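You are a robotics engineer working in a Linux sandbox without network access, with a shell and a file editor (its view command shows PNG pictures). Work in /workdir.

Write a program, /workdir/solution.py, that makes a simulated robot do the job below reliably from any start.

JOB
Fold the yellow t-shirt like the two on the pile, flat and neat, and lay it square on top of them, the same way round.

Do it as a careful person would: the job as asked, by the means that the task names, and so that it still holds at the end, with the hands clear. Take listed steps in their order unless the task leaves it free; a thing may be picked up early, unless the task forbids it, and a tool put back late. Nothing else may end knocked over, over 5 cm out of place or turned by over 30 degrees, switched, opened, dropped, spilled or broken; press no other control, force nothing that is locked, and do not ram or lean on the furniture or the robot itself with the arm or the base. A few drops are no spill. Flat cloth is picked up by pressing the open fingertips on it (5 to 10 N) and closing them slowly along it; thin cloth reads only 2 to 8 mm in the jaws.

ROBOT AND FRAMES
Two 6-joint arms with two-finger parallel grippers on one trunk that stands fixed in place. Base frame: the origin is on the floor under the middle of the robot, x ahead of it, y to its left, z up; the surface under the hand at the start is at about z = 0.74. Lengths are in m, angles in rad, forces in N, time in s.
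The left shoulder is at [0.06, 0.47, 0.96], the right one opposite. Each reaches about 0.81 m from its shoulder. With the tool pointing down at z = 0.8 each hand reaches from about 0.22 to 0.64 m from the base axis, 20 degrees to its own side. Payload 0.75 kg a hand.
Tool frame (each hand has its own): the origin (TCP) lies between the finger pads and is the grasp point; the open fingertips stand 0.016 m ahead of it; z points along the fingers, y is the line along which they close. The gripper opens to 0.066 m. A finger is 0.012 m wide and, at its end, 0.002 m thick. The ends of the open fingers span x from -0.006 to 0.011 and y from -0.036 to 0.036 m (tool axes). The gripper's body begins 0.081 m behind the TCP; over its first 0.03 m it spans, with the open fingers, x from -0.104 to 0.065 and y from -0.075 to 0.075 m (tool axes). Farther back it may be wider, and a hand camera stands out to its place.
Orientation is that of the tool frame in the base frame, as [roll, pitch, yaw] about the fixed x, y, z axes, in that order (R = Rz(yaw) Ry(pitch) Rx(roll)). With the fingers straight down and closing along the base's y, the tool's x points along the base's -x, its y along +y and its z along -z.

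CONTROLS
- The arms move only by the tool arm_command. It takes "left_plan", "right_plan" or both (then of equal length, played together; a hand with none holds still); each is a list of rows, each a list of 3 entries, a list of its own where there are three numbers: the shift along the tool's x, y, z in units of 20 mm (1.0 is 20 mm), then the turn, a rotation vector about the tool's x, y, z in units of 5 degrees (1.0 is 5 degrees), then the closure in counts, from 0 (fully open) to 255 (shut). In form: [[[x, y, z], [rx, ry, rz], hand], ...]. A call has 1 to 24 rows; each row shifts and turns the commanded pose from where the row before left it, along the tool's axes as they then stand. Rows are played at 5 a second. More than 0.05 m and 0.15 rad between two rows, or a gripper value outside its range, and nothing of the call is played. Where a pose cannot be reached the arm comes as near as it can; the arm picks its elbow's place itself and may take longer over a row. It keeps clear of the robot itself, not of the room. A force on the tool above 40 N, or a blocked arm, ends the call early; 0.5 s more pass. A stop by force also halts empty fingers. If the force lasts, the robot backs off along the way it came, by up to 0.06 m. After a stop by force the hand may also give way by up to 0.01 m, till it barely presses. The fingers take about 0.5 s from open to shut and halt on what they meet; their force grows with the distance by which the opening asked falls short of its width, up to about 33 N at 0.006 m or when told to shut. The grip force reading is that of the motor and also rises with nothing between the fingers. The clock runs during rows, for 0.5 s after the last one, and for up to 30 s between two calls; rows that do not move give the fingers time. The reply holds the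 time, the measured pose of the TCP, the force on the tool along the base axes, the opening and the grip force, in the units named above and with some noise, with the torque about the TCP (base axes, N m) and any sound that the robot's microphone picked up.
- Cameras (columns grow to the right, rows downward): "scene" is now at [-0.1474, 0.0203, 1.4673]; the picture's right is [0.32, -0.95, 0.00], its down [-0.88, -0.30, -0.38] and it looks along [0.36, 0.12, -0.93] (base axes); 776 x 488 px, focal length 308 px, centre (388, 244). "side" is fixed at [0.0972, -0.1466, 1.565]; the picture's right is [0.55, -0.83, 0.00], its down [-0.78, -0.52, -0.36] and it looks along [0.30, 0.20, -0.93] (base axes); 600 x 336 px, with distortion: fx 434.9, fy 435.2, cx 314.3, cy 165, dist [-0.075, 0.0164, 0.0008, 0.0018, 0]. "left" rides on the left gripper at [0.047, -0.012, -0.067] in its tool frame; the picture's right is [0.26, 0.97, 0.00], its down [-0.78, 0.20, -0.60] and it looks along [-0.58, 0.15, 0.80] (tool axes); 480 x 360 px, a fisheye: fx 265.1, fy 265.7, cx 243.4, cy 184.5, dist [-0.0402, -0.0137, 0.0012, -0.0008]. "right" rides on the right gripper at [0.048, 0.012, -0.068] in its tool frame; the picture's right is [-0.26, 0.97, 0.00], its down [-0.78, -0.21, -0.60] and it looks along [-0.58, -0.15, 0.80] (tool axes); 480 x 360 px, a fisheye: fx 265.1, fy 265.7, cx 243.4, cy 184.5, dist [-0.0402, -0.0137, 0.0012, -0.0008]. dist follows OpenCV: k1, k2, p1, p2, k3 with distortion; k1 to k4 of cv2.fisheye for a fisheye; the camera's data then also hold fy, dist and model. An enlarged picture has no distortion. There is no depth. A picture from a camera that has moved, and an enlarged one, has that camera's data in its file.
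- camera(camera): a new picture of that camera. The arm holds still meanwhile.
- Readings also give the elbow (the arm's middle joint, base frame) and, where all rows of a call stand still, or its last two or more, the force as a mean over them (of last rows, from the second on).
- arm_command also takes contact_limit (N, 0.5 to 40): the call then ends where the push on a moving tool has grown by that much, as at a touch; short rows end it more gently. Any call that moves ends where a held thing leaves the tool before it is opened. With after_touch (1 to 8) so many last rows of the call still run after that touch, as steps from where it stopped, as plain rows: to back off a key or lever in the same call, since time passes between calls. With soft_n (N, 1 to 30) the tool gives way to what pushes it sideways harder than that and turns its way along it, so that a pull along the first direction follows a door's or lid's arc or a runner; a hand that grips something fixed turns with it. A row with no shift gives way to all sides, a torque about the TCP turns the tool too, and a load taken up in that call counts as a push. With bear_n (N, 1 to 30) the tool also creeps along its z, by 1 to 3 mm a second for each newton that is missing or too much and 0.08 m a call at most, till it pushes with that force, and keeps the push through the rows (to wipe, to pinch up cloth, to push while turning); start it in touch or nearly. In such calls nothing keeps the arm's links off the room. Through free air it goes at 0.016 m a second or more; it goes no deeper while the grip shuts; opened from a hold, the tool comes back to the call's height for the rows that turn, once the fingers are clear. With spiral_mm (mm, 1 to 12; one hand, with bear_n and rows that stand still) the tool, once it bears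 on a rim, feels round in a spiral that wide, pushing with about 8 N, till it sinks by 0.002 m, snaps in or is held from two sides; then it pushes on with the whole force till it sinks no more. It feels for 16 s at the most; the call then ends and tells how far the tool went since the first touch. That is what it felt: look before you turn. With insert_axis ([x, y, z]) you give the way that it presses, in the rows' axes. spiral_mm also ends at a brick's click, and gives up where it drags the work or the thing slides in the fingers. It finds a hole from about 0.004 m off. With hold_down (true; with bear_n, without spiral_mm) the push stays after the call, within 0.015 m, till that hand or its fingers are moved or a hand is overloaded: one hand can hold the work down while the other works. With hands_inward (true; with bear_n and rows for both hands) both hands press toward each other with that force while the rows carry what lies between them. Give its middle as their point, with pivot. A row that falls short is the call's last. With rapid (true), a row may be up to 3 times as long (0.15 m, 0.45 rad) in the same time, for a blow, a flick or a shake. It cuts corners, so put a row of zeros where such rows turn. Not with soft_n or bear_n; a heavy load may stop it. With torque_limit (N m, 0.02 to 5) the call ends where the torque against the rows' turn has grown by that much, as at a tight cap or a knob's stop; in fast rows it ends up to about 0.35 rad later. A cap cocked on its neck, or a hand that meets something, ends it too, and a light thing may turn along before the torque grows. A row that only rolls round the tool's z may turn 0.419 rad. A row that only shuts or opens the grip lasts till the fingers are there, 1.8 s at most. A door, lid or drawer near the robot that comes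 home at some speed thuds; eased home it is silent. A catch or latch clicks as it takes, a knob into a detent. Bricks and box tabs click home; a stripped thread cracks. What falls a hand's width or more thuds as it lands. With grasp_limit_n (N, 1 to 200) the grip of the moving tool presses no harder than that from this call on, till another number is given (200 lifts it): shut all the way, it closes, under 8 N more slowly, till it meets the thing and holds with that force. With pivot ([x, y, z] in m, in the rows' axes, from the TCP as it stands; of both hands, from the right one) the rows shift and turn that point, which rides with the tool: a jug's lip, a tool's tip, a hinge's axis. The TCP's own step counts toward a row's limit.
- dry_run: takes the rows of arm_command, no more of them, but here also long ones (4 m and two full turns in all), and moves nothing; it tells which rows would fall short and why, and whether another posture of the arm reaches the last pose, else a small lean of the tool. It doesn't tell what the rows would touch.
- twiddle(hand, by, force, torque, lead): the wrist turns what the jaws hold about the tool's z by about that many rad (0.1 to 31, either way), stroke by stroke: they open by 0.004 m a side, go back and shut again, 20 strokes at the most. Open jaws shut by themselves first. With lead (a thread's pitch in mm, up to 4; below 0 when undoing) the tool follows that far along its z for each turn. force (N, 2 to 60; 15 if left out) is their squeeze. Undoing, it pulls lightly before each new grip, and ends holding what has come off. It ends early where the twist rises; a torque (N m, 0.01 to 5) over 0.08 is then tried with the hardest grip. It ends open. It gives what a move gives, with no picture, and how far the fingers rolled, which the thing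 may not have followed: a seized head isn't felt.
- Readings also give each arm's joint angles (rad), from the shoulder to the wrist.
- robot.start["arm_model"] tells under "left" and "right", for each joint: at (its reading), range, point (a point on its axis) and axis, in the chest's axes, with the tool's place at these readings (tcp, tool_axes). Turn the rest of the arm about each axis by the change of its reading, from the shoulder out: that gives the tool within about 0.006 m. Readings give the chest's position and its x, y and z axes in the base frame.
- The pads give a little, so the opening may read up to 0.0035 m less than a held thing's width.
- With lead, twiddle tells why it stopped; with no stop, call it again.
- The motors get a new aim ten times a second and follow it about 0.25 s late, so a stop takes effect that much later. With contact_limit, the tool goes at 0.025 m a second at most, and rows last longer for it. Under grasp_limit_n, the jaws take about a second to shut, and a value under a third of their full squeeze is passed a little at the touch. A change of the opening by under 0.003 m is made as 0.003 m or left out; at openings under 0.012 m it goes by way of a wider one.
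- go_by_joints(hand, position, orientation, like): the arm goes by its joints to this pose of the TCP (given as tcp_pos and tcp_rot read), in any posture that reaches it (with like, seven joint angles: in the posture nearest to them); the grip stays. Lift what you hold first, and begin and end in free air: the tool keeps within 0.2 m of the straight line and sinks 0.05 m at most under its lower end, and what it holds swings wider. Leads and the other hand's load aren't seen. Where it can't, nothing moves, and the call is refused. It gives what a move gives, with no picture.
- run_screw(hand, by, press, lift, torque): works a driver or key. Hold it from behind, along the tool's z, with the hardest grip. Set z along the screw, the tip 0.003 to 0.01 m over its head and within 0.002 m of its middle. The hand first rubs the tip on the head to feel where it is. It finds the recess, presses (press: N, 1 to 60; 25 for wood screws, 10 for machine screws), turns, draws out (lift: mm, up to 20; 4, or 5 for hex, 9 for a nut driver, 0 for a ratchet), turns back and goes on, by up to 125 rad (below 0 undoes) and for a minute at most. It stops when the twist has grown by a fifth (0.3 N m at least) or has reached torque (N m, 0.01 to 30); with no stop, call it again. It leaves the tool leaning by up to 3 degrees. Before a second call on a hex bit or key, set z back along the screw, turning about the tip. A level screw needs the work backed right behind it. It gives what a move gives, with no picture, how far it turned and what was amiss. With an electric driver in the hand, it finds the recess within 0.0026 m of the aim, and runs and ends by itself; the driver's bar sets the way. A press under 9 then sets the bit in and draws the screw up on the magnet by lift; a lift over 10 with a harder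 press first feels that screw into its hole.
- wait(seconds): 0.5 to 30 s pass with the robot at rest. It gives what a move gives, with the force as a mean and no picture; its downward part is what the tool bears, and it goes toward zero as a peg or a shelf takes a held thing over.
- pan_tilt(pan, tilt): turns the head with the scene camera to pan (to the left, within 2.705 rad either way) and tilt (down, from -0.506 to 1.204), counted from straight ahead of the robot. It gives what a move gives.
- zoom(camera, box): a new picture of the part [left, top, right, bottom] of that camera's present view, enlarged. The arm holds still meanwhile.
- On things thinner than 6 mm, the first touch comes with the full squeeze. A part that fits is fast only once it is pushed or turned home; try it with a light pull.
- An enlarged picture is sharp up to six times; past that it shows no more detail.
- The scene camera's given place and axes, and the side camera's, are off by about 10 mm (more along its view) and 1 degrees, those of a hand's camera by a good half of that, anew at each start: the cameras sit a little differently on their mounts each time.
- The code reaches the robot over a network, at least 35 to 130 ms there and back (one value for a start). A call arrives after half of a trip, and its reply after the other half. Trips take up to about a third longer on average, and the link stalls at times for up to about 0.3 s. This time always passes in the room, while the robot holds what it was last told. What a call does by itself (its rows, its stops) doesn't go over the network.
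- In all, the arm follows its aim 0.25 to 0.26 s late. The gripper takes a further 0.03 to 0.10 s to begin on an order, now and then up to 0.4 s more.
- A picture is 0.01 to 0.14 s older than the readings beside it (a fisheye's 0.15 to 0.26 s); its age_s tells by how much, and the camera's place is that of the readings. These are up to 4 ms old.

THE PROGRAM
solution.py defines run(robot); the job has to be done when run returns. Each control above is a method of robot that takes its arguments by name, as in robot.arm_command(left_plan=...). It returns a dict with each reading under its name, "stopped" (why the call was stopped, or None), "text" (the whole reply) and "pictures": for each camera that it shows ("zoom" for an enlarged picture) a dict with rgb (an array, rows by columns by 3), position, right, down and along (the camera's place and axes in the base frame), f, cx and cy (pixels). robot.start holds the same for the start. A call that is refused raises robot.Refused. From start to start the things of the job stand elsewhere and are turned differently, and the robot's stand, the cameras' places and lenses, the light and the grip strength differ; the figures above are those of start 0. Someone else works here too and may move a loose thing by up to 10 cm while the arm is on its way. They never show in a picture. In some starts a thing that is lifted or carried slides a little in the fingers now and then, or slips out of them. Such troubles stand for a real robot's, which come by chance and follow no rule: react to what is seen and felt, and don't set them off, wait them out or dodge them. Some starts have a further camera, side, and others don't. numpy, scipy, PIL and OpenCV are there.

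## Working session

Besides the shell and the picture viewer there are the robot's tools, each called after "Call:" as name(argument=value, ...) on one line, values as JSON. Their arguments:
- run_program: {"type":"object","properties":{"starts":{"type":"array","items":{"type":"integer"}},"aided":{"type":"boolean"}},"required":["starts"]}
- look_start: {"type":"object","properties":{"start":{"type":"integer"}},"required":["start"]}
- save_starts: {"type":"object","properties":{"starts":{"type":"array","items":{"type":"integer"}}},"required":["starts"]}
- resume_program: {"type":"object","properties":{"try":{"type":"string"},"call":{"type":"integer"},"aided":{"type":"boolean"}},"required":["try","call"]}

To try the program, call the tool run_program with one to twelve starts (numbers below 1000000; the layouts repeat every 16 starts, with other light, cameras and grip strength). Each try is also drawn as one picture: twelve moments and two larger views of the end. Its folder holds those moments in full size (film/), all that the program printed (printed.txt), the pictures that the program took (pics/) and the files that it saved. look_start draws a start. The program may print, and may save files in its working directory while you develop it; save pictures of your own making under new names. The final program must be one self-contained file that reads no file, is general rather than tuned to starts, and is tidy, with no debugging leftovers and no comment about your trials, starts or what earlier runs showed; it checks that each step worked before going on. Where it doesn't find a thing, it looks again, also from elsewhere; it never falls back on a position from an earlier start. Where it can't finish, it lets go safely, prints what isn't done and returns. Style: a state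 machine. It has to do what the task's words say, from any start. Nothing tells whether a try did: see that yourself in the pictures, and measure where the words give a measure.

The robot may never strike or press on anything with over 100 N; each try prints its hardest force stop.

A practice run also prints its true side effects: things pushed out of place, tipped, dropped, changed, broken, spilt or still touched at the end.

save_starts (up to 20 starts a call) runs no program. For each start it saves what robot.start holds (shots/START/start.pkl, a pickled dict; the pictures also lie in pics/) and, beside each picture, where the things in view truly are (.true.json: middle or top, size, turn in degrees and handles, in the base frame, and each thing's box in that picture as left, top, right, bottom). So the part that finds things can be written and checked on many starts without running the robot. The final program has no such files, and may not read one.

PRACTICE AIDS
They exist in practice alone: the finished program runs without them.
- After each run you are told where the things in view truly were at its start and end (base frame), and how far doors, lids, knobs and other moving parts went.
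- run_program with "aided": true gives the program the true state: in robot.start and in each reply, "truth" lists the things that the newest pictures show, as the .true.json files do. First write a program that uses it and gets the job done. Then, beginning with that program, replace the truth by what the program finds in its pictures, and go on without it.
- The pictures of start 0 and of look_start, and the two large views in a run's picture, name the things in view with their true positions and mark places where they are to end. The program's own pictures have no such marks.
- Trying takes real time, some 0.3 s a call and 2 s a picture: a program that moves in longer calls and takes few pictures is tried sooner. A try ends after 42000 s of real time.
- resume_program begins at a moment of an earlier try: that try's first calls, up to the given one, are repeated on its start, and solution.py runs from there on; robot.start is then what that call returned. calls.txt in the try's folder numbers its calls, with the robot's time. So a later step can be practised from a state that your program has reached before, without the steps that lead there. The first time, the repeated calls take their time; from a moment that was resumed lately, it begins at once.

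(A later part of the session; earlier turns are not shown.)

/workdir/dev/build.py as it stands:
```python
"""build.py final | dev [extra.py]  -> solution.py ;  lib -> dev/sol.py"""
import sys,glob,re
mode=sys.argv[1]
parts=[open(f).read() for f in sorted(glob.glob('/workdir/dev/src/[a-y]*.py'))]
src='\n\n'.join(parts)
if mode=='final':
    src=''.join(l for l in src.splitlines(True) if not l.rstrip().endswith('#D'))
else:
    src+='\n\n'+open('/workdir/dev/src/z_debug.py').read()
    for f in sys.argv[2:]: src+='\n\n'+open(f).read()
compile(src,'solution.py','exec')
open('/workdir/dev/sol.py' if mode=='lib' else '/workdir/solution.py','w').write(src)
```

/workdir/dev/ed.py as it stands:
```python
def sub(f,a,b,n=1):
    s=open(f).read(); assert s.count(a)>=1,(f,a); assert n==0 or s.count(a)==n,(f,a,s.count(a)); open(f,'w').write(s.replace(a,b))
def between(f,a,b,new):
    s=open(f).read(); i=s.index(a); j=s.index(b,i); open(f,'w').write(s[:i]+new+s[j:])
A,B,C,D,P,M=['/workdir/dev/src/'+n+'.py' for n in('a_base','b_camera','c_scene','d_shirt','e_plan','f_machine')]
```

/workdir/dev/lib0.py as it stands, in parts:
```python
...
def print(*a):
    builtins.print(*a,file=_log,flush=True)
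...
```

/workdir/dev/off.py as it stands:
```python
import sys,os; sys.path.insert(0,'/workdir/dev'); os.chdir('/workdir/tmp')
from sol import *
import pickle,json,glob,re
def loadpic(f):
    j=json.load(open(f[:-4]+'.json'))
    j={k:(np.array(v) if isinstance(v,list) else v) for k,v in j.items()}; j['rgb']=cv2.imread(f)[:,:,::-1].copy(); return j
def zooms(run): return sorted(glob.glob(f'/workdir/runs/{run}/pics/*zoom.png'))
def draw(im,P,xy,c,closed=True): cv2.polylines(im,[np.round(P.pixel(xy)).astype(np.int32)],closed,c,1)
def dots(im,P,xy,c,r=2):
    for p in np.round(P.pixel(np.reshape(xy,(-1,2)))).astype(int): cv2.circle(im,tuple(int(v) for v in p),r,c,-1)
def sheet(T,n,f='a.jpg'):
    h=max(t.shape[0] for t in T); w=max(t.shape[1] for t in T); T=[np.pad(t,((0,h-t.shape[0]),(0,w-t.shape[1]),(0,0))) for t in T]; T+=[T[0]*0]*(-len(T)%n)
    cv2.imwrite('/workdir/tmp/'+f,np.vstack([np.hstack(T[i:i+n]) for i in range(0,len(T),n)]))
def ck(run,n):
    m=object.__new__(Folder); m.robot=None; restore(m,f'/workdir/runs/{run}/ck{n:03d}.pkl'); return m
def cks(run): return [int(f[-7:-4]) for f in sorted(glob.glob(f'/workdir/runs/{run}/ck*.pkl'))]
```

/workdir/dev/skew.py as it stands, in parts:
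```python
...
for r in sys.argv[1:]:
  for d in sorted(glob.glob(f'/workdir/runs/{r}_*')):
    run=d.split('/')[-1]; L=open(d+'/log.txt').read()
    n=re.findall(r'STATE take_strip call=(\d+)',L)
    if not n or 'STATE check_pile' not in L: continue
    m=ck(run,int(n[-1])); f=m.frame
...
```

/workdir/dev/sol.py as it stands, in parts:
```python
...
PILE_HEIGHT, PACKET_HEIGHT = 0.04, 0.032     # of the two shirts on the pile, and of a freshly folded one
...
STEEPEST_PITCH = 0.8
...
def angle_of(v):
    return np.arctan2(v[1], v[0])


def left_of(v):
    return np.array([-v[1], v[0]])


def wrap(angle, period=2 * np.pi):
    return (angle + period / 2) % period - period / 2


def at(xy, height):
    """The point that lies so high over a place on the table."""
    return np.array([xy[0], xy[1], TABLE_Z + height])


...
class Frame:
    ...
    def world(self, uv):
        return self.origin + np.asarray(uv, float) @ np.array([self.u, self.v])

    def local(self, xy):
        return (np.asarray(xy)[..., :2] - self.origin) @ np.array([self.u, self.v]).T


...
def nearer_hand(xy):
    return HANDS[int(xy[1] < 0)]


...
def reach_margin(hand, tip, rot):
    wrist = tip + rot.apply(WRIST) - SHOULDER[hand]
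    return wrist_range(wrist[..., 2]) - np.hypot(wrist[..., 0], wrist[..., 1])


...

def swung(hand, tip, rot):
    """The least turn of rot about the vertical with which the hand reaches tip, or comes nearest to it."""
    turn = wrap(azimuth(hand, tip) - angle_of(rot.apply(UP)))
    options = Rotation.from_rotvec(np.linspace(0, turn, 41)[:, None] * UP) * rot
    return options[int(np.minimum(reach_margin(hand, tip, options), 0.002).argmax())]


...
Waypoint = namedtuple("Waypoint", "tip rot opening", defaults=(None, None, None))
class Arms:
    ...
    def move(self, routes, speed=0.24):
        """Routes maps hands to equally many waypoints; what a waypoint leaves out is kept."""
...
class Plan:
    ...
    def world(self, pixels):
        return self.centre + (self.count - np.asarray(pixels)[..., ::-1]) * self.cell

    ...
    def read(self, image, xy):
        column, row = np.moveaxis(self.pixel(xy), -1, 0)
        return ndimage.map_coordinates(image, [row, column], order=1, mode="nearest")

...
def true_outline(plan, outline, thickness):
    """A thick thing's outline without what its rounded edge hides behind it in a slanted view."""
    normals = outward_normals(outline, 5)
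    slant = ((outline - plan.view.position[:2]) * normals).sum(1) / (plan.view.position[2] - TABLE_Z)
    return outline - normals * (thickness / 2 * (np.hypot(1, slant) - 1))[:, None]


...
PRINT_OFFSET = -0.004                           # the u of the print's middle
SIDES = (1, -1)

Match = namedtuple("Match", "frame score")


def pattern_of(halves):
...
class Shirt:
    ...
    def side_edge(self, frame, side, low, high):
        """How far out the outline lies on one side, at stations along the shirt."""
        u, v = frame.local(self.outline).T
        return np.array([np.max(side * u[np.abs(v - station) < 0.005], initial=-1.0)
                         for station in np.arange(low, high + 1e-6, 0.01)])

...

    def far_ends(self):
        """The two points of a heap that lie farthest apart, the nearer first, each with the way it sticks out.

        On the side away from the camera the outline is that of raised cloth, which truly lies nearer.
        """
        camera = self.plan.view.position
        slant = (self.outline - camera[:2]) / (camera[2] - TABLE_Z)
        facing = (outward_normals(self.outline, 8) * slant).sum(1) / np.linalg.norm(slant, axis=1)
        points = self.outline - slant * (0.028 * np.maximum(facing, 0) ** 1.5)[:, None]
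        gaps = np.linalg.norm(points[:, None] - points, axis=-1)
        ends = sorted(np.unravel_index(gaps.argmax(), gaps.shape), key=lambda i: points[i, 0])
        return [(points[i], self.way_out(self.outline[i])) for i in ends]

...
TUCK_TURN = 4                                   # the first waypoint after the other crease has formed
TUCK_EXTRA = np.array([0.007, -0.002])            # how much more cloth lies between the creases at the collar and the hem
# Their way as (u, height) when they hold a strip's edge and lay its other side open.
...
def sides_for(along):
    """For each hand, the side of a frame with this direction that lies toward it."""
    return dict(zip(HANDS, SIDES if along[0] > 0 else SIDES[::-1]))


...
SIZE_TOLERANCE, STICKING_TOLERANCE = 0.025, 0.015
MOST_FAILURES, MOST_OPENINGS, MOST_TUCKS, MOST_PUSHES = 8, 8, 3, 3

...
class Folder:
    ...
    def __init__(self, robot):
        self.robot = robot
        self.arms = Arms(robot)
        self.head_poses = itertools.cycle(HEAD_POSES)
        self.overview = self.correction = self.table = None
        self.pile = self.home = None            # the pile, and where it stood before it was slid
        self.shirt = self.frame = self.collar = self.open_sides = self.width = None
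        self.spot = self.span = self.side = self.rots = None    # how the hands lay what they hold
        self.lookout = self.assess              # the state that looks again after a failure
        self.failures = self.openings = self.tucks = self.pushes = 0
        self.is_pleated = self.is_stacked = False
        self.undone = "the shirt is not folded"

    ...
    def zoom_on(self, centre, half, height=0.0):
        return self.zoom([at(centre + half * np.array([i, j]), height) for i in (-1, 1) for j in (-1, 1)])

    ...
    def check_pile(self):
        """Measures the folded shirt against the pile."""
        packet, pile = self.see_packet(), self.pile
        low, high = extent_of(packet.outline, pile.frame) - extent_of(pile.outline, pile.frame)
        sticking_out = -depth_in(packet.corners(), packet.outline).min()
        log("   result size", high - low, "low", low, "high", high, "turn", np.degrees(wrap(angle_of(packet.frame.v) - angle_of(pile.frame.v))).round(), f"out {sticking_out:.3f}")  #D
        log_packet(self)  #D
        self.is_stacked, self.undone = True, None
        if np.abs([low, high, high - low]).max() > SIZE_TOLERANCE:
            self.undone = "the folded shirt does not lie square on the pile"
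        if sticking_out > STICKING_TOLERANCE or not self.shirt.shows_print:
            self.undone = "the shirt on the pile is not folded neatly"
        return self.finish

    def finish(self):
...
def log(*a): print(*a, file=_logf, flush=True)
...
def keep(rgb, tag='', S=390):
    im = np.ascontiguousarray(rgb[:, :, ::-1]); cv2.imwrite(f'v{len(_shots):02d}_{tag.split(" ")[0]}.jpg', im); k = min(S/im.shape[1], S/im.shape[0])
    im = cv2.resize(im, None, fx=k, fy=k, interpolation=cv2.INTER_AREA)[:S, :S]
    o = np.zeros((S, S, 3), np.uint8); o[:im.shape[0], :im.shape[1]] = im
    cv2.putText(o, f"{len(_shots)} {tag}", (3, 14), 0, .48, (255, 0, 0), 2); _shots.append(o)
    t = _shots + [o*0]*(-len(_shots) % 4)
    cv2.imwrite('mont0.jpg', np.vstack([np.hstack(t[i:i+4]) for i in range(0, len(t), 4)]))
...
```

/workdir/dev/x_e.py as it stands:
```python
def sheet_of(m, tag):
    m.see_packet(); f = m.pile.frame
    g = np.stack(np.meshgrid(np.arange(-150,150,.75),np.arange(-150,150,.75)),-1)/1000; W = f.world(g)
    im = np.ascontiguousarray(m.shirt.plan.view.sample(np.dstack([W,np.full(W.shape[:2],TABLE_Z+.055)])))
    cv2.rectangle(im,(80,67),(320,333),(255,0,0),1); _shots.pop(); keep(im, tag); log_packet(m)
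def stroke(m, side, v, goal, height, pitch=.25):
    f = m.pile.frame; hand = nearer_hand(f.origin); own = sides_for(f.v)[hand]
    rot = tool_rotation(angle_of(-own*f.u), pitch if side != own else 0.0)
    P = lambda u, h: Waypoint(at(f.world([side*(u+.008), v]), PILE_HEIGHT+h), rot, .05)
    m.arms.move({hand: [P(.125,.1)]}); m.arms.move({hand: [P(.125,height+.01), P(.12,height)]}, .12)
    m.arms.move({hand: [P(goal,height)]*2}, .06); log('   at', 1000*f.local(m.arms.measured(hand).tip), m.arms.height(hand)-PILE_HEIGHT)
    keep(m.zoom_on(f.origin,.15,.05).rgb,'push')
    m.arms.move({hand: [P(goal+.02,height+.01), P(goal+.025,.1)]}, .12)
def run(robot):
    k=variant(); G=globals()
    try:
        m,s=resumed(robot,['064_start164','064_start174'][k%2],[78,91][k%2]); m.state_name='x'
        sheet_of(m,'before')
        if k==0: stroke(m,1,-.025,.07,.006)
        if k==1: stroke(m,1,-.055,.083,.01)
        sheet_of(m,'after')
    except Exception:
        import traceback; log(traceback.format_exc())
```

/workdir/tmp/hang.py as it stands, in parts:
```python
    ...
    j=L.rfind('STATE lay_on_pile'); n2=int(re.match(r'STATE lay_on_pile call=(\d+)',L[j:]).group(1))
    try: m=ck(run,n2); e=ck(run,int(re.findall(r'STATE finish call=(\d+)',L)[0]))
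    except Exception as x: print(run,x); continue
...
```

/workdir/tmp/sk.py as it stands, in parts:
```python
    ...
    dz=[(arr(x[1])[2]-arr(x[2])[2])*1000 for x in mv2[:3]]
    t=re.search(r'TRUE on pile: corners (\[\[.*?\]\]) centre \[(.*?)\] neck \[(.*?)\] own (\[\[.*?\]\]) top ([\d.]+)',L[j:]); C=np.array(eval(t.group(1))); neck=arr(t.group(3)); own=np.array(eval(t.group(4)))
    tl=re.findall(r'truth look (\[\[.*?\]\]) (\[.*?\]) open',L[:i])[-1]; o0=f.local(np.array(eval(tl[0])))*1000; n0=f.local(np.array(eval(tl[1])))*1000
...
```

View /workdir/tmp/a.jpg

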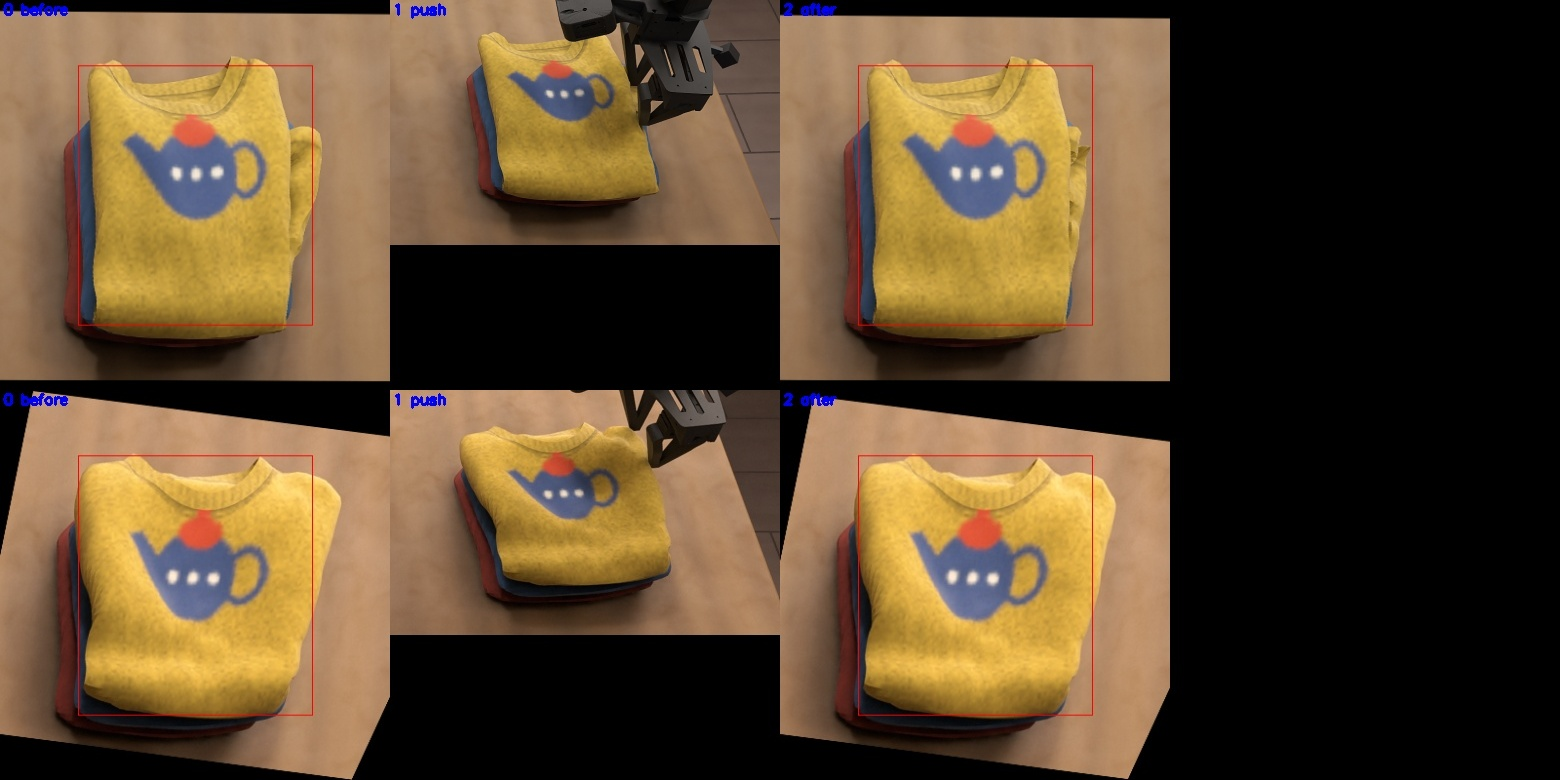

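```bash
cd /workdir; python3 - <<'E'
s=open('dev/x_e.py').read()
i=s.index("        sheet_of(m,'before')"); j=s.index("    except Exception")
s=s[:i]+'''        if k==0: stroke(m,1,-.025,.058,.004); sheet_of(m,'58'); stroke(m,1,-.005,.05,.004); sheet_of(m,'50')
        if k==1: stroke(m,1,-.055,.068,.008); sheet_of(m,'68'); stroke(m,1,-.045,.055,.008); sheet_of(m,'55')
'''+s[j:]
open('dev/x_e.py','w').write(s)
E
echo 0 > tmp/cnt; python3 dev/build.py dev dev/x_par.py dev/x_e.py
```

```text
(no output)
```

Call:
resume_program(try="064_start164", call=78)

```text
start 164: the program ran to its end; ended at 133 s after 16 calls; force stops 0; side effects: none; picture: runs/067_start164/film.png
truly, at the start (base frame, m): yellow t-shirt middle [0.391, -0.001, 0.763], its own corners (two of the hem, then the upper outer ends) [[0.3, -0.007, 0.742], [0.36, -0.076, 0.755], [0.432, -0.097, 0.752], [0.372, 0.105, 0.741]], the middle of its top edge [0.491, -0.052, 0.755], 24% lying open; folded blue t-shirt middle [0.399, -0.245, 0.77], turned -92.0 degrees; folded red t-shirt middle [0.404, -0.24, 0.75], turned -95.0 degrees
truly, at the end (base frame, m): yellow t-shirt middle [0.385, -0.235, 0.796], its own corners (two of the hem, then the upper outer ends) [[0.461, -0.214, 0.791], [0.439, -0.286, 0.788], [0.419, -0.192, 0.798], [0.411, -0.236, 0.795]], the middle of its top edge [0.492, -0.227, 0.782], 27% lying open; folded blue t-shirt middle [0.399, -0.245, 0.77], turned -92.0 degrees; folded red t-shirt middle [0.404, -0.24, 0.75], turned -95.0 degrees
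```

Call:
resume_program(try="064_start174", call=91)

```text
start 174: the program ran to its end; ended at 140 s after 16 calls; force stops 0; side effects: none; picture: runs/068_start174/film.png
truly, at the start (base frame, m): yellow t-shirt middle [0.432, -0.044, 0.763], its own corners (two of the hem, then the upper outer ends) [[0.341, -0.05, 0.742], [0.401, -0.119, 0.755], [0.471, -0.138, 0.753], [0.413, 0.062, 0.741]], the middle of its top edge [0.532, -0.095, 0.755], 23% lying open; folded blue t-shirt middle [0.449, -0.237, 0.77], turned -83.0 degrees; folded red t-shirt middle [0.454, -0.228, 0.75], turned -85.0 degrees
truly, at the end (base frame, m): yellow t-shirt middle [0.443, -0.238, 0.795], its own corners (two of the hem, then the upper outer ends) [[0.509, -0.211, 0.806], [0.506, -0.279, 0.798], [0.51, -0.224, 0.8], [0.487, -0.252, 0.786]], the middle of its top edge [0.535, -0.227, 0.782], 27% lying open; folded blue t-shirt middle [0.449, -0.237, 0.77], turned -83.0 degrees; folded red t-shirt middle [0.454, -0.228, 0.75], turned -85.0 degrees
```

```bash
cd /workdir; cat runs/067_*/log.txt runs/068_*/log.txt | grep -v "^  \. "| cut -c1-200; python3 -c "
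import cv2,numpy as np
cv2.imwrite('tmp/a.jpg',np.vstack([cv2.imread(f) for f in ('runs/067_start164/mont0.jpg','runs/068_start174/mont0.jpg')]))"
```

```text
VARIANT 0
   at [ 67.666 -25.196] 0.008190303297126701
   packet edges L [83. 81. 81. 80. 78. 77. 79. 79.] R [63. 76. 77. 76. 74. 68. 69. 70.] ends [[-101, -89, -92], [107, 110, 104]] print [ -6. -16.]
   at [59.736 -3.993] 0.007482702011238164
   packet edges L [87. 85. 85. 84. 82. 81. 83. 83.] R [59. 75. 74. 66. 64. 61. 62. 63.] ends [[-96, -90, -71], [109, 110, 103]] print [-10. -16.]
VARIANT 1
   at [ 77.109 -52.718] 0.011686739807605186
   packet edges L [91. 92. 91. 88. 83. 81. 84. 86.] R [ 98. 101.  94.  94.  92.  86.  80.  77.] ends [[-93, -80, -84], [94, 102, 97]] print [-4. -6.]
   at [ 65.216 -44.469] 0.012082898450032332
   packet edges L [92. 93. 91. 89. 84. 81. 85. 85.] R [86. 93. 86. 86. 87. 84. 80. 76.] ends [[-93, -80, -85], [95, 102, 97]] print [-5. -6.]
```

View /workdir/tmp/a.jpg

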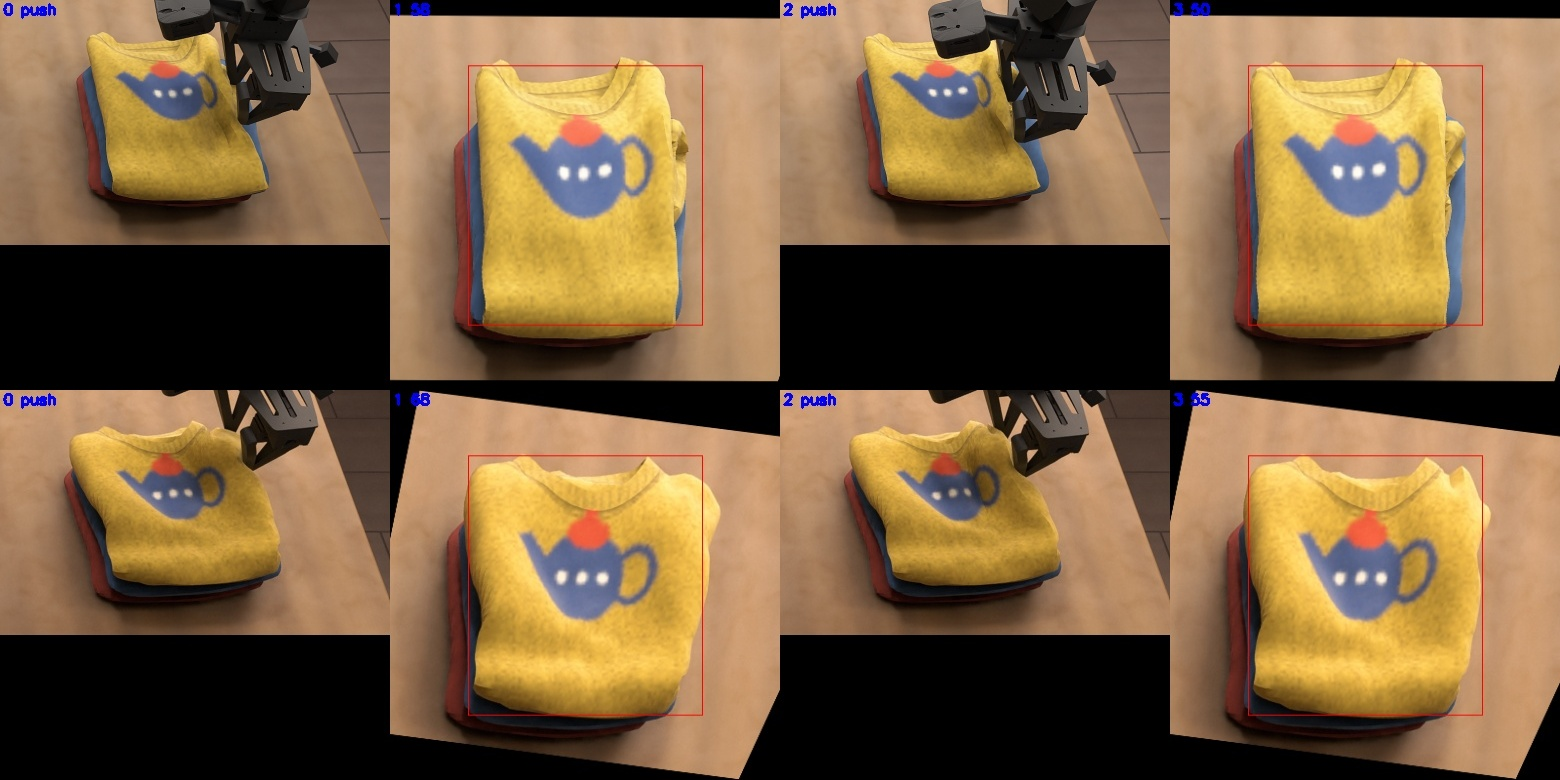

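```bash
cd /workdir/dev; cat > cmp.py <<'E'
from off import *
for r in sys.argv[1:]:
  for d in sorted(glob.glob(f'/workdir/runs/{r}_*')):
    run=d.split('/')[-1]; L=open(d+'/log.txt').read()
    n=re.findall(r'STATE finish call=(\d+)',L)
    if not n or 'STATE check_pile' not in L: continue
    t=re.findall(r'TRUE on pile: corners (\[\[.*?\]\])',L[L.index('STATE check_pile'):])
    if not t: continue
    c=np.array(eval(t[0])); m=ck(run,int(n[0]))
    a,b=np.linalg.norm(c[1]-c[0]),np.linalg.norm(c[2]-c[1]); e=(c[1]-c[0])/a
    if abs(e[0])<.7: a,b=b,a; e=left_of(e)
    o=true_outline(m.shirt.plan,m.shirt.outline,.026); p=m.pile.frame.local(o)*1000
    q=p@np.array([e,left_of(e)]).T
    E=[np.array([np.max(sd*p[np.abs(p[:,1]-v)<5,0],initial=0) for v in range(-70,71,10)]) for sd in (-1,1)]
    print(run,f'true {a:.0f}x{b:.0f} centre {c.mean(0).round()} turn {np.degrees(wrap(angle_of(e),np.pi)):.0f} | mine extent {np.ptp(q,axis=0).round()} centre {((p.min(0)+p.max(0))/2).round()} 6-94 {np.ptp(np.percentile(q,[6,94],axis=0),axis=0).round()} median w {np.median(E[0]+E[1]):.0f} fold {(E[0]+E[1])[-2]:.0f}')
E
python3 cmp.py 032 038 039 042; grep -h "packet edges" ../runs/064_*/log.txt | cut -c1-100; python3 - <<'E'
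import json,glob
f=glob.glob('/workdir/shots/*/pics/*scene*.true.json')[0]; print(open(f).read()[:1800])
E
```

```text
032_start68 true 156x196 centre [-8.  5.] turn 3 | mine extent [174. 197.] centre [-4.  2.] 6-94 [166. 192.] median w 155 fold 147
032_start77 true 143x166 centre [-6.  8.] turn -5 | mine extent [176. 206.] centre [-14.   3.] 6-94 [167. 190.] median w 162 fold 158
032_start80 true 163x178 centre [ 0. -2.] turn 8 | mine extent [180. 201.] centre [ 7. -6.] 6-94 [176. 193.] median w 168 fold 151
032_start81 true 126x168 centre [0. 3.] turn 1 | mine extent [176. 220.] centre [ 4. -8.] 6-94 [168. 210.] median w 158 fold 151
032_start83 true 135x179 centre [-12.  10.] turn -3 | mine extent [190. 187.] centre [-16.   1.] 6-94 [184. 184.] median w 172 fold 154
032_start85 true 152x162 centre [2. 0.] turn 0 | mine extent [192. 191.] centre [-1. -4.] 6-94 [183. 184.] median w 175 fold 159
032_start87 true 218x182 centre [-6. 10.] turn 8 | mine extent [235. 232.] centre [-24.  -8.] 6-94 [222. 218.] median w 211 fold 167
032_start89 true 137x195 centre [-5.  4.] turn 1 | mine extent [156. 201.] centre [-9.  3.] 6-94 [148. 193.] median w 144 fold 137
032_start91 true 163x192 centre [-4. -2.] turn 1 | mine extent [194. 208.] centre [-0. -9.] 6-94 [186. 196.] median w 171 fold 158
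032_start92 true 140x165 centre [-6.  8.] turn -1 | mine extent [200. 191.] centre [-10.  -0.] 6-94 [187. 182.] median w 170 fold 151
032_start94 true 144x174 centre [-1.  4.] turn 3 | mine extent [183. 192.] centre [-0. -2.] 6-94 [176. 183.] median w 165 fold 156
038_start101 true 152x177 centre [3. 0.] turn 2 | mine extent [183. 202.] centre [5. 2.] 6-94 [169. 198.] median w 161 fold 159
038_start103 true 160x170 centre [-5.  8.] turn -1 | mine extent [221. 193.] centre [-11.   1.] 6-94 [209. 182.] median w 197 fold 180
038_start105 true 159x177 centre [-2.  4.] turn -3 | mine extent [185. 208.] centre [-3. -0.] 6-94 [183. 201.] median w 180 fold 166
038_start107 true 155x184 centre [5. 3.] turn 4 | mine extent [165. 203.] centre [ 4. -0.] 6-94 [162. 197.] median w 159 fold 155
038_start108 true 168x157 centre [-10.  11.] turn -4 | mine extent [197. 203.] centre [-18.  -4.] 6-94 [193. 193.] median w 183 fold 175
038_start109 true 150x178 centre [-12.  15.] turn -2 | mine extent [186. 199.] centre [-16.   9.] 6-94 [183. 190.] median w 178 fold 170
038_start110 true 144x182 centre [0. 4.] turn 0 | mine extent [171. 199.] centre [1. 2.] 6-94 [160. 190.] median w 150 fold 143
038_start96 true 168x175 centre [4. 1.] turn 6 | mine extent [179. 201.] centre [4. 3.] 6-94 [176. 195.] median w 172 fold 166
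038_start97 true 137x163 centre [ 8. 14.] turn -1 | mine extent [171. 214.] centre [-1.  6.] 6-94 [162. 199.] median w 148 fold 139
038_start99 true 156x178 centre [-10.  15.] turn -3 | mine extent [178. 203.] centre [-12.   9.] 6-94 [171. 197.] median w 159 fold 154
039_start115 true 158x166 centre [-12.   3.] turn -3 | mine extent [162. 214.] centre [-17.  -7.] 6-94 [152. 200.] median w 148 fold 155
039_start116 true 174x160 centre [-3.  8.] turn 6 | mine extent [181. 190.] centre [-3.  1.] 6-94 [176. 185.] median w 169 fold 158
039_start117 true 145x176 centre [10.  3.] turn 1 | mine extent [191. 195.] centre [10. -1.] 6-94 [183. 186.] median w 176 fold 167
039_start118 true 149x187 centre [ 3. -4.] turn -7 | mine extent [182. 192.] centre [-8.  1.] 6-94 [174. 185.] median w 161 fold 159
039_start119 true 146x179 centre [-7.  5.] turn 0 | mine extent [187. 202.] centre [-9. -1.] 6-94 [182. 192.] median w 179 fold 153
039_start121 true 148x178 centre [-8.  4.] turn 1 | mine extent [175. 198.] centre [ 4. -8.] 6-94 [167. 185.] median w 159 fold 153
042_start123 true 179x187 centre [-10.   3.] turn 3 | mine extent [182. 200.] centre [-10.   3.] 6-94 [178. 193.] median w 168 fold 156
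042_start124 true 160x158 centre [-8. 14.] turn -3 | mine extent [191. 206.] centre [-14.  -3.] 6-94 [186. 197.] median w 179 fold 167
042_start125 true 141x188 centre [ 3. -5.] turn -5 | mine extent [202. 213.] centre [-17.  -2.] 6-94 [193. 202.] median w 182 fold 167
042_start126 true 152x187 centre [-4. -4.] turn 2 | mine extent [180. 201.] centre [-5. -5.] 6-94 [174. 193.] median w 164 fold 156
042_start128 true 188x175 centre [ 6. 10.] turn 14 | mine extent [191. 213.] centre [11.  9.] 6-94 [186. 209.] median w 178 fold 173
042_start129 true 152x151 centre [-10.  19.] turn -5 | mine extent [166. 202.] centre [-18.  18.] 6-94 [161. 188.] median w 153 fold 151
042_start131 true 177x195 centre [-2.  1.] turn 3 | mine extent [198. 208.] centre [-7.  2.] 6-94 [189. 201.] median w 182 fold 177
042_start134 true 190x191 centre [ 4. 13.] turn 7 | mine extent [186. 210.] centre [ 7. 12.] 6-94 [181. 200.] median w 175 fold 166
   packet edges L [81. 79. 79. 78. 76. 76. 78. 78.] R [66. 93. 95. 94. 90. 83. 77. 72.] ends [[-101,
   packet edges L [86. 86. 85. 87. 87. 87. 87. 86.] R [97. 93. 88. 85. 84. 82. 80. 78.] ends [[-99, 
   packet edges L [73. 74. 73. 72. 70. 69. 68. 68.] R [95. 95. 92. 88. 85. 83. 82. 81.] ends [[-97, 
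   packet edges L [71. 92. 94. 96. 94. 90. 86. 84.] R [86. 94. 95. 92. 89. 85. 88. 86.] ends [[-85, 
   packet edges L [87. 89. 87. 84. 82. 81. 80. 80.] R [83. 83. 82. 83. 80. 77. 74. 70.] ends [[-92, 
   packet edges L [91. 89. 90. 90. 90. 86. 85. 85.] R [72. 77. 74. 76. 74. 74. 74. 75.] ends [[-96, 
   packet edges L [89. 87. 87. 85. 85. 83. 84. 82.] R [81. 84. 85. 84. 83. 81. 80. 80.] ends [[-96, 
   packet edges L [87. 87. 87. 85. 82. 84. 85. 81.] R [83. 85. 84. 83. 83. 80. 77. 81.] ends [[-106,
   packet edges L [ 83. 104. 110. 101.  98.  93.  90.  88.] R [79. 80. 80. 78. 77. 75. 74. 71.] ends
   packet edges L [91. 92. 91. 87. 82. 80. 84. 85.] R [109. 108. 103.  97.  93.  87.  80.  77.] ends
   packet edges L [93. 92. 91. 88. 87. 85. 86. 84.] R [84. 87. 87. 84. 80. 78. 76. 72.] ends [[-100,
{"time_s": 0.0, "things": [{"name": "yellow t-shirt", "centre": [0.335, 0.007, 0.763], "corners": [[0.227, -0.055, 0.754], [0.376, -0.1, 0.764], [0.438, -0.016, 0.743], [0.311, 0.125, 0.745]], "top_z": 0.8, "own_corners": [[0.244, 0.0, 0.742], [0.305, -0.068, 0.755], [0.377, -0.089, 0.752], [0.315, 0.112, 0.741]], "lies_open": 0.24, "neck": [0.436, -0.042, 0.755], "box": [374, 285, 464, 362]}, {"name": "folded blue t-shirt", "centre": [0.345, -0.295, 0.77], "size": [0.18, 0.199, 0.02], "yaw": -80.0, "tilt": 0, "foot_top_z": [0.76, 0.781], "box": [503, 293, 595, 365]}, {"name": "folded red t-shirt", "centre": [0.35, -0.286, 0.75], "size": [0.18, 0.199, 0.02], "yaw": -83.0, "tilt": 0, "foot_top_z": [0.737, 0.762], "box": [499, 296, 585, 367]}]}
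```

```bash
cd /workdir/dev; cat > halves.py <<'E'
from off import *
R=[]
for r in sys.argv[1:]:
  for d in sorted(glob.glob(f'/workdir/runs/{r}_*')):
    run=d.split('/')[-1]; L=open(d+'/log.txt').read()
    n=re.findall(r'STATE take_strip call=(\d+)',L)
    if not n or 'STATE check_pile' not in L or 'unfold_side' in L: continue
    m=ck(run,int(n[-1])); f=m.frame; pu=f.local(m.shirt.print_centre)[0]-PRINT_OFFSET
    h=(m.shirt.side_edge(f,m.side,.06,.09).mean()-m.side*pu)*1000; o=(m.shirt.side_edge(f,-m.side,.06,.09).mean()+m.side*pu)*1000
    p=ck(run,int(re.findall(r'STATE finish call=(\d+)',L)[0])); g=p.pile.frame; qu=g.local(p.shirt.print_centre)[0]-PRINT_OFFSET
    H=(p.shirt.side_edge(g,m.side,-.06,-.04).mean()-m.side*qu)*1000; O=(p.shirt.side_edge(g,-m.side,-.06,-.04).mean()+m.side*qu)*1000
    print(run,'side',m.side,f'strip held {h:.0f} far {o:.0f}  packet held {H:.0f} far {O:.0f}'); R.append([h,o,H,O])
print(np.mean(R,0),np.std(R,0))
E
python3 halves.py 064; python3 halves.py 060 054 042
```

```text
064_start164 side 1 strip held 65 far 68  packet held 85 far 80
064_start165 side -1 strip held 78 far 85  packet held 97 far 81
064_start166 side 1 strip held 72 far 70  packet held 84 far 85
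064_start167 side -1 strip held 72 far 86  packet held 99 far 84
064_start168 side 1 strip held 78 far 67  packet held 91 far 81
064_start169 side 1 strip held 67 far 69  packet held 77 far 87
064_start171 side 1 strip held 84 far 66  packet held 87 far 84
064_start172 side 1 strip held 81 far 73  packet held 81 far 91
064_start173 side 1 strip held 78 far 60  packet held 78 far 102
064_start174 side 1 strip held 79 far 73  packet held 107 far 92
064_start175 side 1 strip held 75 far 72  packet held 84 far 96
[75.187 71.72  88.214 87.588] [5.525 7.374 8.976 6.625]
060_start153 side 1 strip held 69 far 96  packet held 77 far 112
060_start155 side 1 strip held 82 far 78  packet held 107 far 87
060_start156 side 1 strip held 75 far 80  packet held 78 far 100
060_start158 side 1 strip held 74 far 82  packet held 70 far 101
060_start159 side 1 strip held 83 far 75  packet held 81 far 102
060_start162 side 1 strip held 78 far 80  packet held 85 far 110
060_start163 side 1 strip held 68 far 71  packet held 76 far 108
054_start143 side 1 strip held 79 far 75  packet held 77 far 94
054_start146 side 1 strip held 75 far 86  packet held 61 far 108
054_start149 side -1 strip held 71 far 87  packet held 89 far 89
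054_start150 side 1 strip held 81 far 89  packet held 95 far 104
042_start123 side 1 strip held 76 far 79  packet held 84 far 98
042_start124 side 1 strip held 77 far 97  packet held 78 far 106
042_start125 side 1 strip held 85 far 70  packet held 91 far 95
042_start126 side 1 strip held 74 far 73  packet held 86 far 91
042_start127 side 1 strip held 78 far 81  packet held 95 far 99
042_start128 side 1 strip held 84 far 77  packet held 108 far 83
042_start129 side 1 strip held 101 far 51  packet held 83 far 76
042_start130 side 1 strip held 85 far 79  packet held 87 far 102
042_start131 side 1 strip held 71 far 88  packet held 70 far 112
042_start134 side 1 strip held 66 far 94  packet held 82 far 104
[77.665 80.388 83.735 99.171] [ 7.603 10.016 10.999  9.461]
```

```bash
cd /workdir/dev; cat > e1.py <<'E'
from ed import *
sub(P,'TUCK_EXTRA = np.array([0.007, -0.002])            #','TUCK_EXTRA = np.array([0.011, 0.001])           #')
sub(D,'''    def far_ends(self):''','''    def flare(self, frame, side):
        """Of one side of the folded shirt: its edge at the fold, and at which v and how far it stands out beyond that."""
        edge = self.side_edge(frame, side, -0.08, 0.06)
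        line = np.clip(np.median(edge[-3:]), 0.065, 0.095)
        return Flare(line, -0.08 + 0.01 * np.flatnonzero(edge > edge.max() - 0.004).mean(), edge.max() - line)

    def far_ends(self):''')
sub(D,'''Match = namedtuple("Match", "frame score")
''','''Match = namedtuple("Match", "frame score")
Flare = namedtuple("Flare", "line v size")
''')
sub(A,'''def swung(hand, tip, rot):''','''def upright(hand, tip, yaw):
    """The steepest orientation with this heading in which the hand reaches tip, or comes nearest to it."""
    options = Rotation.from_euler("ZY", [[yaw, np.pi - pitch] for pitch in np.arange(0, STEEPEST_PITCH, 0.05)])
    return options[int(np.minimum(reach_margin(hand, tip, options), 0.005).argmax())]


def swung(hand, tip, rot):''')
sub(M,'''MOST_FAILURES, MOST_OPENINGS, MOST_TUCKS, MOST_PUSHES = 8, 8, 3, 3''','''LEAST_FLARE = 0.012                             # that is worth stroking in
MOST_FAILURES, MOST_OPENINGS, MOST_TUCKS, MOST_PUSHES, MOST_STROKES = 8, 8, 3, 3, 2''')
sub(M,'self.tucks = self.pushes = 0','self.tucks = self.pushes = self.strokes = 0')
sub(M,'''        if sticking_out > STICKING_TOLERANCE or not self.shirt.shows_print:
            self.undone = "the shirt on the pile is not folded neatly"
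        return self.finish
''','''        if max(sticking_out, flare) > STICKING_TOLERANCE or not self.shirt.shows_print:
            self.undone = "the shirt on the pile is not folded neatly"
        return self.square_up if flare > LEAST_FLARE and self.strokes < MOST_STROKES else self.finish

    def square_up(self):
        """Strokes in from the side what stands out beyond the shirt's edge; deeper where it has sprung back."""
        frame, hand = self.pile.frame, nearer_hand(self.pile.frame.origin)
        yaw = angle_of(-sides_for(frame.v)[hand] * frame.u)
        self.strokes += 1
        for side in SIDES:
            line, v, size = self.shirt.flare(frame, side)
            if size > LEAST_FLARE:
                start, goal = line + size + 0.022, line + 0.008 - 0.012 * self.strokes
                tips = [at(frame.world([side * u, np.clip(v, -0.05, 0.03)]), PILE_HEIGHT + height) for u, height in
                        ((start, 0.1), (start, 0.016), (start - 0.005, 0.006), (goal, 0.006), (goal + 0.02, 0.016), (goal + 0.025, 0.1))]
                self.arms.move({hand: [Waypoint(tips[0], upright(hand, tips[2], yaw), 0.05)]})
                self.arms.move({hand: [Waypoint(tip) for tip in tips[1:3]]}, 0.12)
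                self.arms.move({hand: [Waypoint(tips[3])] * 2}, 0.06)
                keep(self.zoom_on(frame.origin, .15, .05).rgb, 'push')  #D
                self.arms.move({hand: [Waypoint(tip) for tip in tips[4:]]}, 0.12)
        return self.check_pile
''')
sub(M,'''        log("   result size"''','''        flare = max(self.shirt.flare(pile.frame, side).size for side in SIDES)
        log("   flares", *[np.round(self.shirt.flare(pile.frame, side), 3) for side in SIDES])  #D
        log("   result size"''')
E
python3 e1.py; python3 build.py lib x_par.py; cat mock.py | head -120; cat layouts.py
```

```text
"""kinematic mock: checks row limits, reach and python errors; the shirt is a polygon set by state"""
import sys; sys.path.insert(0,'/workdir/dev')
from off import *
import sol
HALF=np.array([(.025,.004),(.046,0),(.056,.011),(.14,.048),(.215,.1),(.18,.165),(.145,.165),(.145,.385)]); FOLD=np.array([(.025,.009),(.046,0),(.056,.013),(.07,.03),(.075,.385)])
CORN=np.vstack([HALF[:-1],[(.085,.385)]]); MIRROR=int(os.environ.get('MIRROR',0))
def shape(a,b): return np.vstack([a,b[::-1]*[-1,1]])
UPS=np.array([(.025,.009),(.046,0),(.056,.013),(.13,.035),(.215,.04),(.19,.11),(.145,.11),(.145,.31)])
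CAM=dict(position=np.array([-.119,0,1.493]),right=np.array([0,-1.,0]),down=np.array([-.7513,0,-.66]),along=np.array([.66,0,-.7513]),f=308.,cx=388.,cy=244.)
class Mock:
    class Refused(Exception): pass
    def __init__(s,n):
        s.table,s.pile,s.poly=pickle.load(open('layouts.pkl','rb'))[n]; s.h=.004; s.print=None; s.t=0
        s.p={h:np.array([.33,y,1.02]) for h,y in zip(HANDS,(.11,-.15))}; s.R={h:tool_rotation(0) for h in HANDS}; s.o={h:.066 for h in HANDS}; s.start=s.reply(); s.worst=1; s.gap=1; s.hit={}
    def reply(s,**k):
        r=dict(stopped=None,text='',time_s=round(s.t,1),**k)
        for h in HANDS: r.update({h+'_joint angles':[0]*7,h+'_tcp_pos':s.p[h].copy(),h+'_tcp_rot':s.R[h].as_euler('xyz'),h+'_opening':max(s.o[h],.003),h+'_ft_force':[0,0,0],h+'_ft_torque':[0,0,0]})
        return r
    def pan_tilt(s,**k): return s.reply()
    def go_by_joints(s,**k): return s.reply()
    def wait(s,seconds): return s.reply()
    def arm_command(s,**k):
        plans={h:k[h+'_plan'] for h in HANDS if h+'_plan' in k}; n=len(list(plans.values())[0]); assert n<=24 and all(len(p)==n for p in plans.values()); s.t+=.2*n+.6; m=3 if k.get('rapid') else 1
        for i in range(n):
            for h,p in plans.items():
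                d,w,g=p[i]; assert np.linalg.norm(d)*.02<=.05*m and np.linalg.norm(w)*np.radians(5)<=.15*m and 0<=g<=255,(d,w,g)
                s.p[h]=s.p[h]+s.R[h].apply(d)*.02; s.R[h]=s.R[h]*Rotation.from_rotvec(np.array(w)*np.radians(5)); s.o[h]=.066*(1-g/255)
                s.worst=min(s.worst,reach_margin(h,s.tip(h),s.R[h]))
                H=hand_points(s.tip(h),s.R[h]); box=Box(s.pile,[1,0]).corners()
                for name,d in(('deck',np.minimum(DECK_X-H[:,0],DECK_Z-H[:,2]).max()),('table',(TABLE_Z-H[:,2]).max()),('pile',np.minimum(depth_in(box,H),TABLE_Z+.045-H[:,2]).max())):
                    if d>0: s.hit[name,s.state,h]=round(max(s.hit.get((name,s.state,h),0),d),3)
            s.gap=min(s.gap,hands_gap(*[(s.tip(h),s.R[h]) for h in HANDS]))
        return s.reply()
    def tip(s,h): return s.p[h]+s.R[h].apply(FINGERTIP)
    def render(s,c):
        c=dict(c,rgb=np.full((488,776,3),(70,50,45),np.uint8)); v=View(c)
        def fill(P,col): cv2.fillPoly(c['rgb'],[np.round(v.pixel(P)*16).astype(np.int32)],col,cv2.LINE_AA,4)
        fill([at(p,0) for p in s.table],(200,155,110)); fill([at(p,.03) for p in s.pile],(90,125,175)); B=Box(s.pile,[-1,0]).frame; fill([at(B.world([.04*np.cos(a),-.085+.04*np.sin(a)]),.03) for a in np.linspace(0,np.pi,9)],(70,100,150)); fill([at(p,s.h) for p in s.poly],(215,180,55))
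        if s.print is not None: fill([at(s.print+.02*heading(a),s.h) for a in range(6)],(50,60,130))
        for h in HANDS:
            if s.o[h]<.001 and s.state=='survey': fill(s.tip(h)+s.R[h].apply([[0,0,0],[0,.04,-.07],[0,-.04,-.07]]),(40,40,40))
        return c
    def camera(s,camera): return s.reply(pictures={'scene':s.render(CAM)})
    def zoom(s,camera,box):
        k=min(776/(box[2]-box[0]),488/(box[3]-box[1])); return s.reply(pictures={'zoom':s.render(dict(CAM,f=308*k,cx=388+(388-(box[0]+box[2])/2)*k,cy=244+(244-(box[1]+box[3])/2)*k))})
def play(n):
    r=Mock(n); r.state=None; seq=[]
    def ck(m,state):
        prev,new=r.state,state.__name__; r.state=m.state_name=new; seq.append(new); log('STATE',new,r.t)
        if new=='recover': raise KeyboardInterrupt
        if new=='tuck_sides': m.span=.35
        if prev=='lay_open':
            f=Frame(m.spot.world([0,.06]),-m.spot.v); H=HALF.copy(); H[-1,1]=.27
            r.poly=f.world(shape(H,H)); r.print=None if MIRROR else f.world([0,.08])
        if prev=='hang_by_hem': r.poly=m.spot.world(shape(HALF,HALF)); r.print=m.spot.world([0,.08])
        if prev=='stretch_crease': r.f=m.spot; r.poly=r.f.world(shape(FOLD,FOLD)); r.print=r.f.world([0,.08])
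        if new=='fetch_pile': r.home=r.pile; r.pile=r.pile+fetching_shift(m.table,m.pile); print('  shift',fetching_shift(m.table,m.pile))
        if prev=='lay_on_pile': r.poly=r.pile; r.h=.05; r.print=r.pile.mean(0)
    push=Folder.push_pile
    def pushing(m,goal):
        push(m,goal)
        if r.state=='return_pile': r.pile=r.poly=r.home; r.print=r.pile.mean(0)
    Folder.push_pile=pushing
    sol.checkpoint=ck; c=Counted(r)
    try: Folder(c).run()
    except KeyboardInterrupt: pass
    Folder.push_pile=push
    print(n,f't={r.t:.0f} reach {r.worst:.4f} gap {r.gap:.3f}',' '.join(x[:6] for x in seq[5:]),r.hit, np.round(getattr(r,'f',Frame([0,0],[1,0])).origin,2),np.round(getattr(r,'f',Frame([0,0],[1,0])).v,2))
if __name__=='__main__':
    sol.keep=lambda *a,**k:None
    for a in sys.argv[1:]:
        if '=' in a: k,v=a.split('='); setattr(sol,k,eval(v) if v[0] in 'TF0123456789.' else v)
        else: open('log.txt','a').write(f'=== {a}\n'); play(int(a))
from off import *
L={}
for n in range(16):
    t=json.load(open(glob.glob(f'/workdir/shots/{n}/pics/*scene*.true.json')[0]))['things']
    b=[x for x in t if 'blue' in x['name']][0]; y=[x for x in t if 'yellow' in x['name']][0]
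    if os.path.exists(f'../runs/005_start{n}/data.pkl'): v=View(pickle.load(open(f'../runs/005_start{n}/data.pkl','rb'))['wide'])
    elif n in (4,6,9): v=View(loadpic(zooms({4:'013_start20',6:'018_start22',9:'018_start25'}[n])[0]))
    else: v=View(loadpic(glob.glob(f'/workdir/shots/{n}/pics/*scene.png')[0]))
    table=find_table(Plan(v,[.5,0],.65,.004,0)); p=find_pile(v,[.5,0],.65,.003); heap=Shirt(Plan(v,[.45,0],.5,.002)).outline
    d=np.array(b['centre'][:2])-p.frame.origin
    L[n]=(table+d,p.outline+d,heap+d)
pickle.dump(L,open('layouts.pkl','wb'))
T=[]
for n,(t,p,h) in L.items():
    im=np.full((260,300,3),255,np.uint8); px=lambda xy:np.round(np.stack([150-xy[:,1]*230,250-xy[:,0]*230],1)).astype(np.int32)
    cv2.fillPoly(im,[px(t)],(150,190,220)); cv2.fillPoly(im,[px(p)],(200,120,60)); cv2.fillPoly(im,[px(h)],(0,210,240))
    cv2.fillPoly(im,[px(np.array([[0,-.6],[0,.6],[DECK_X,.6],[DECK_X,-.6]]))],(90,90,90))
    for hand in HANDS:
        for r in (.6,.73,.815): cv2.circle(im,tuple(int(x) for x in px(SHOULDER[hand][None])[0]),int(r*230),(0,0,0),1)
    cv2.putText(im,str(n),(3,15),0,.6,(0,0,255),2); T.append(im)
sheet(T,6)
```

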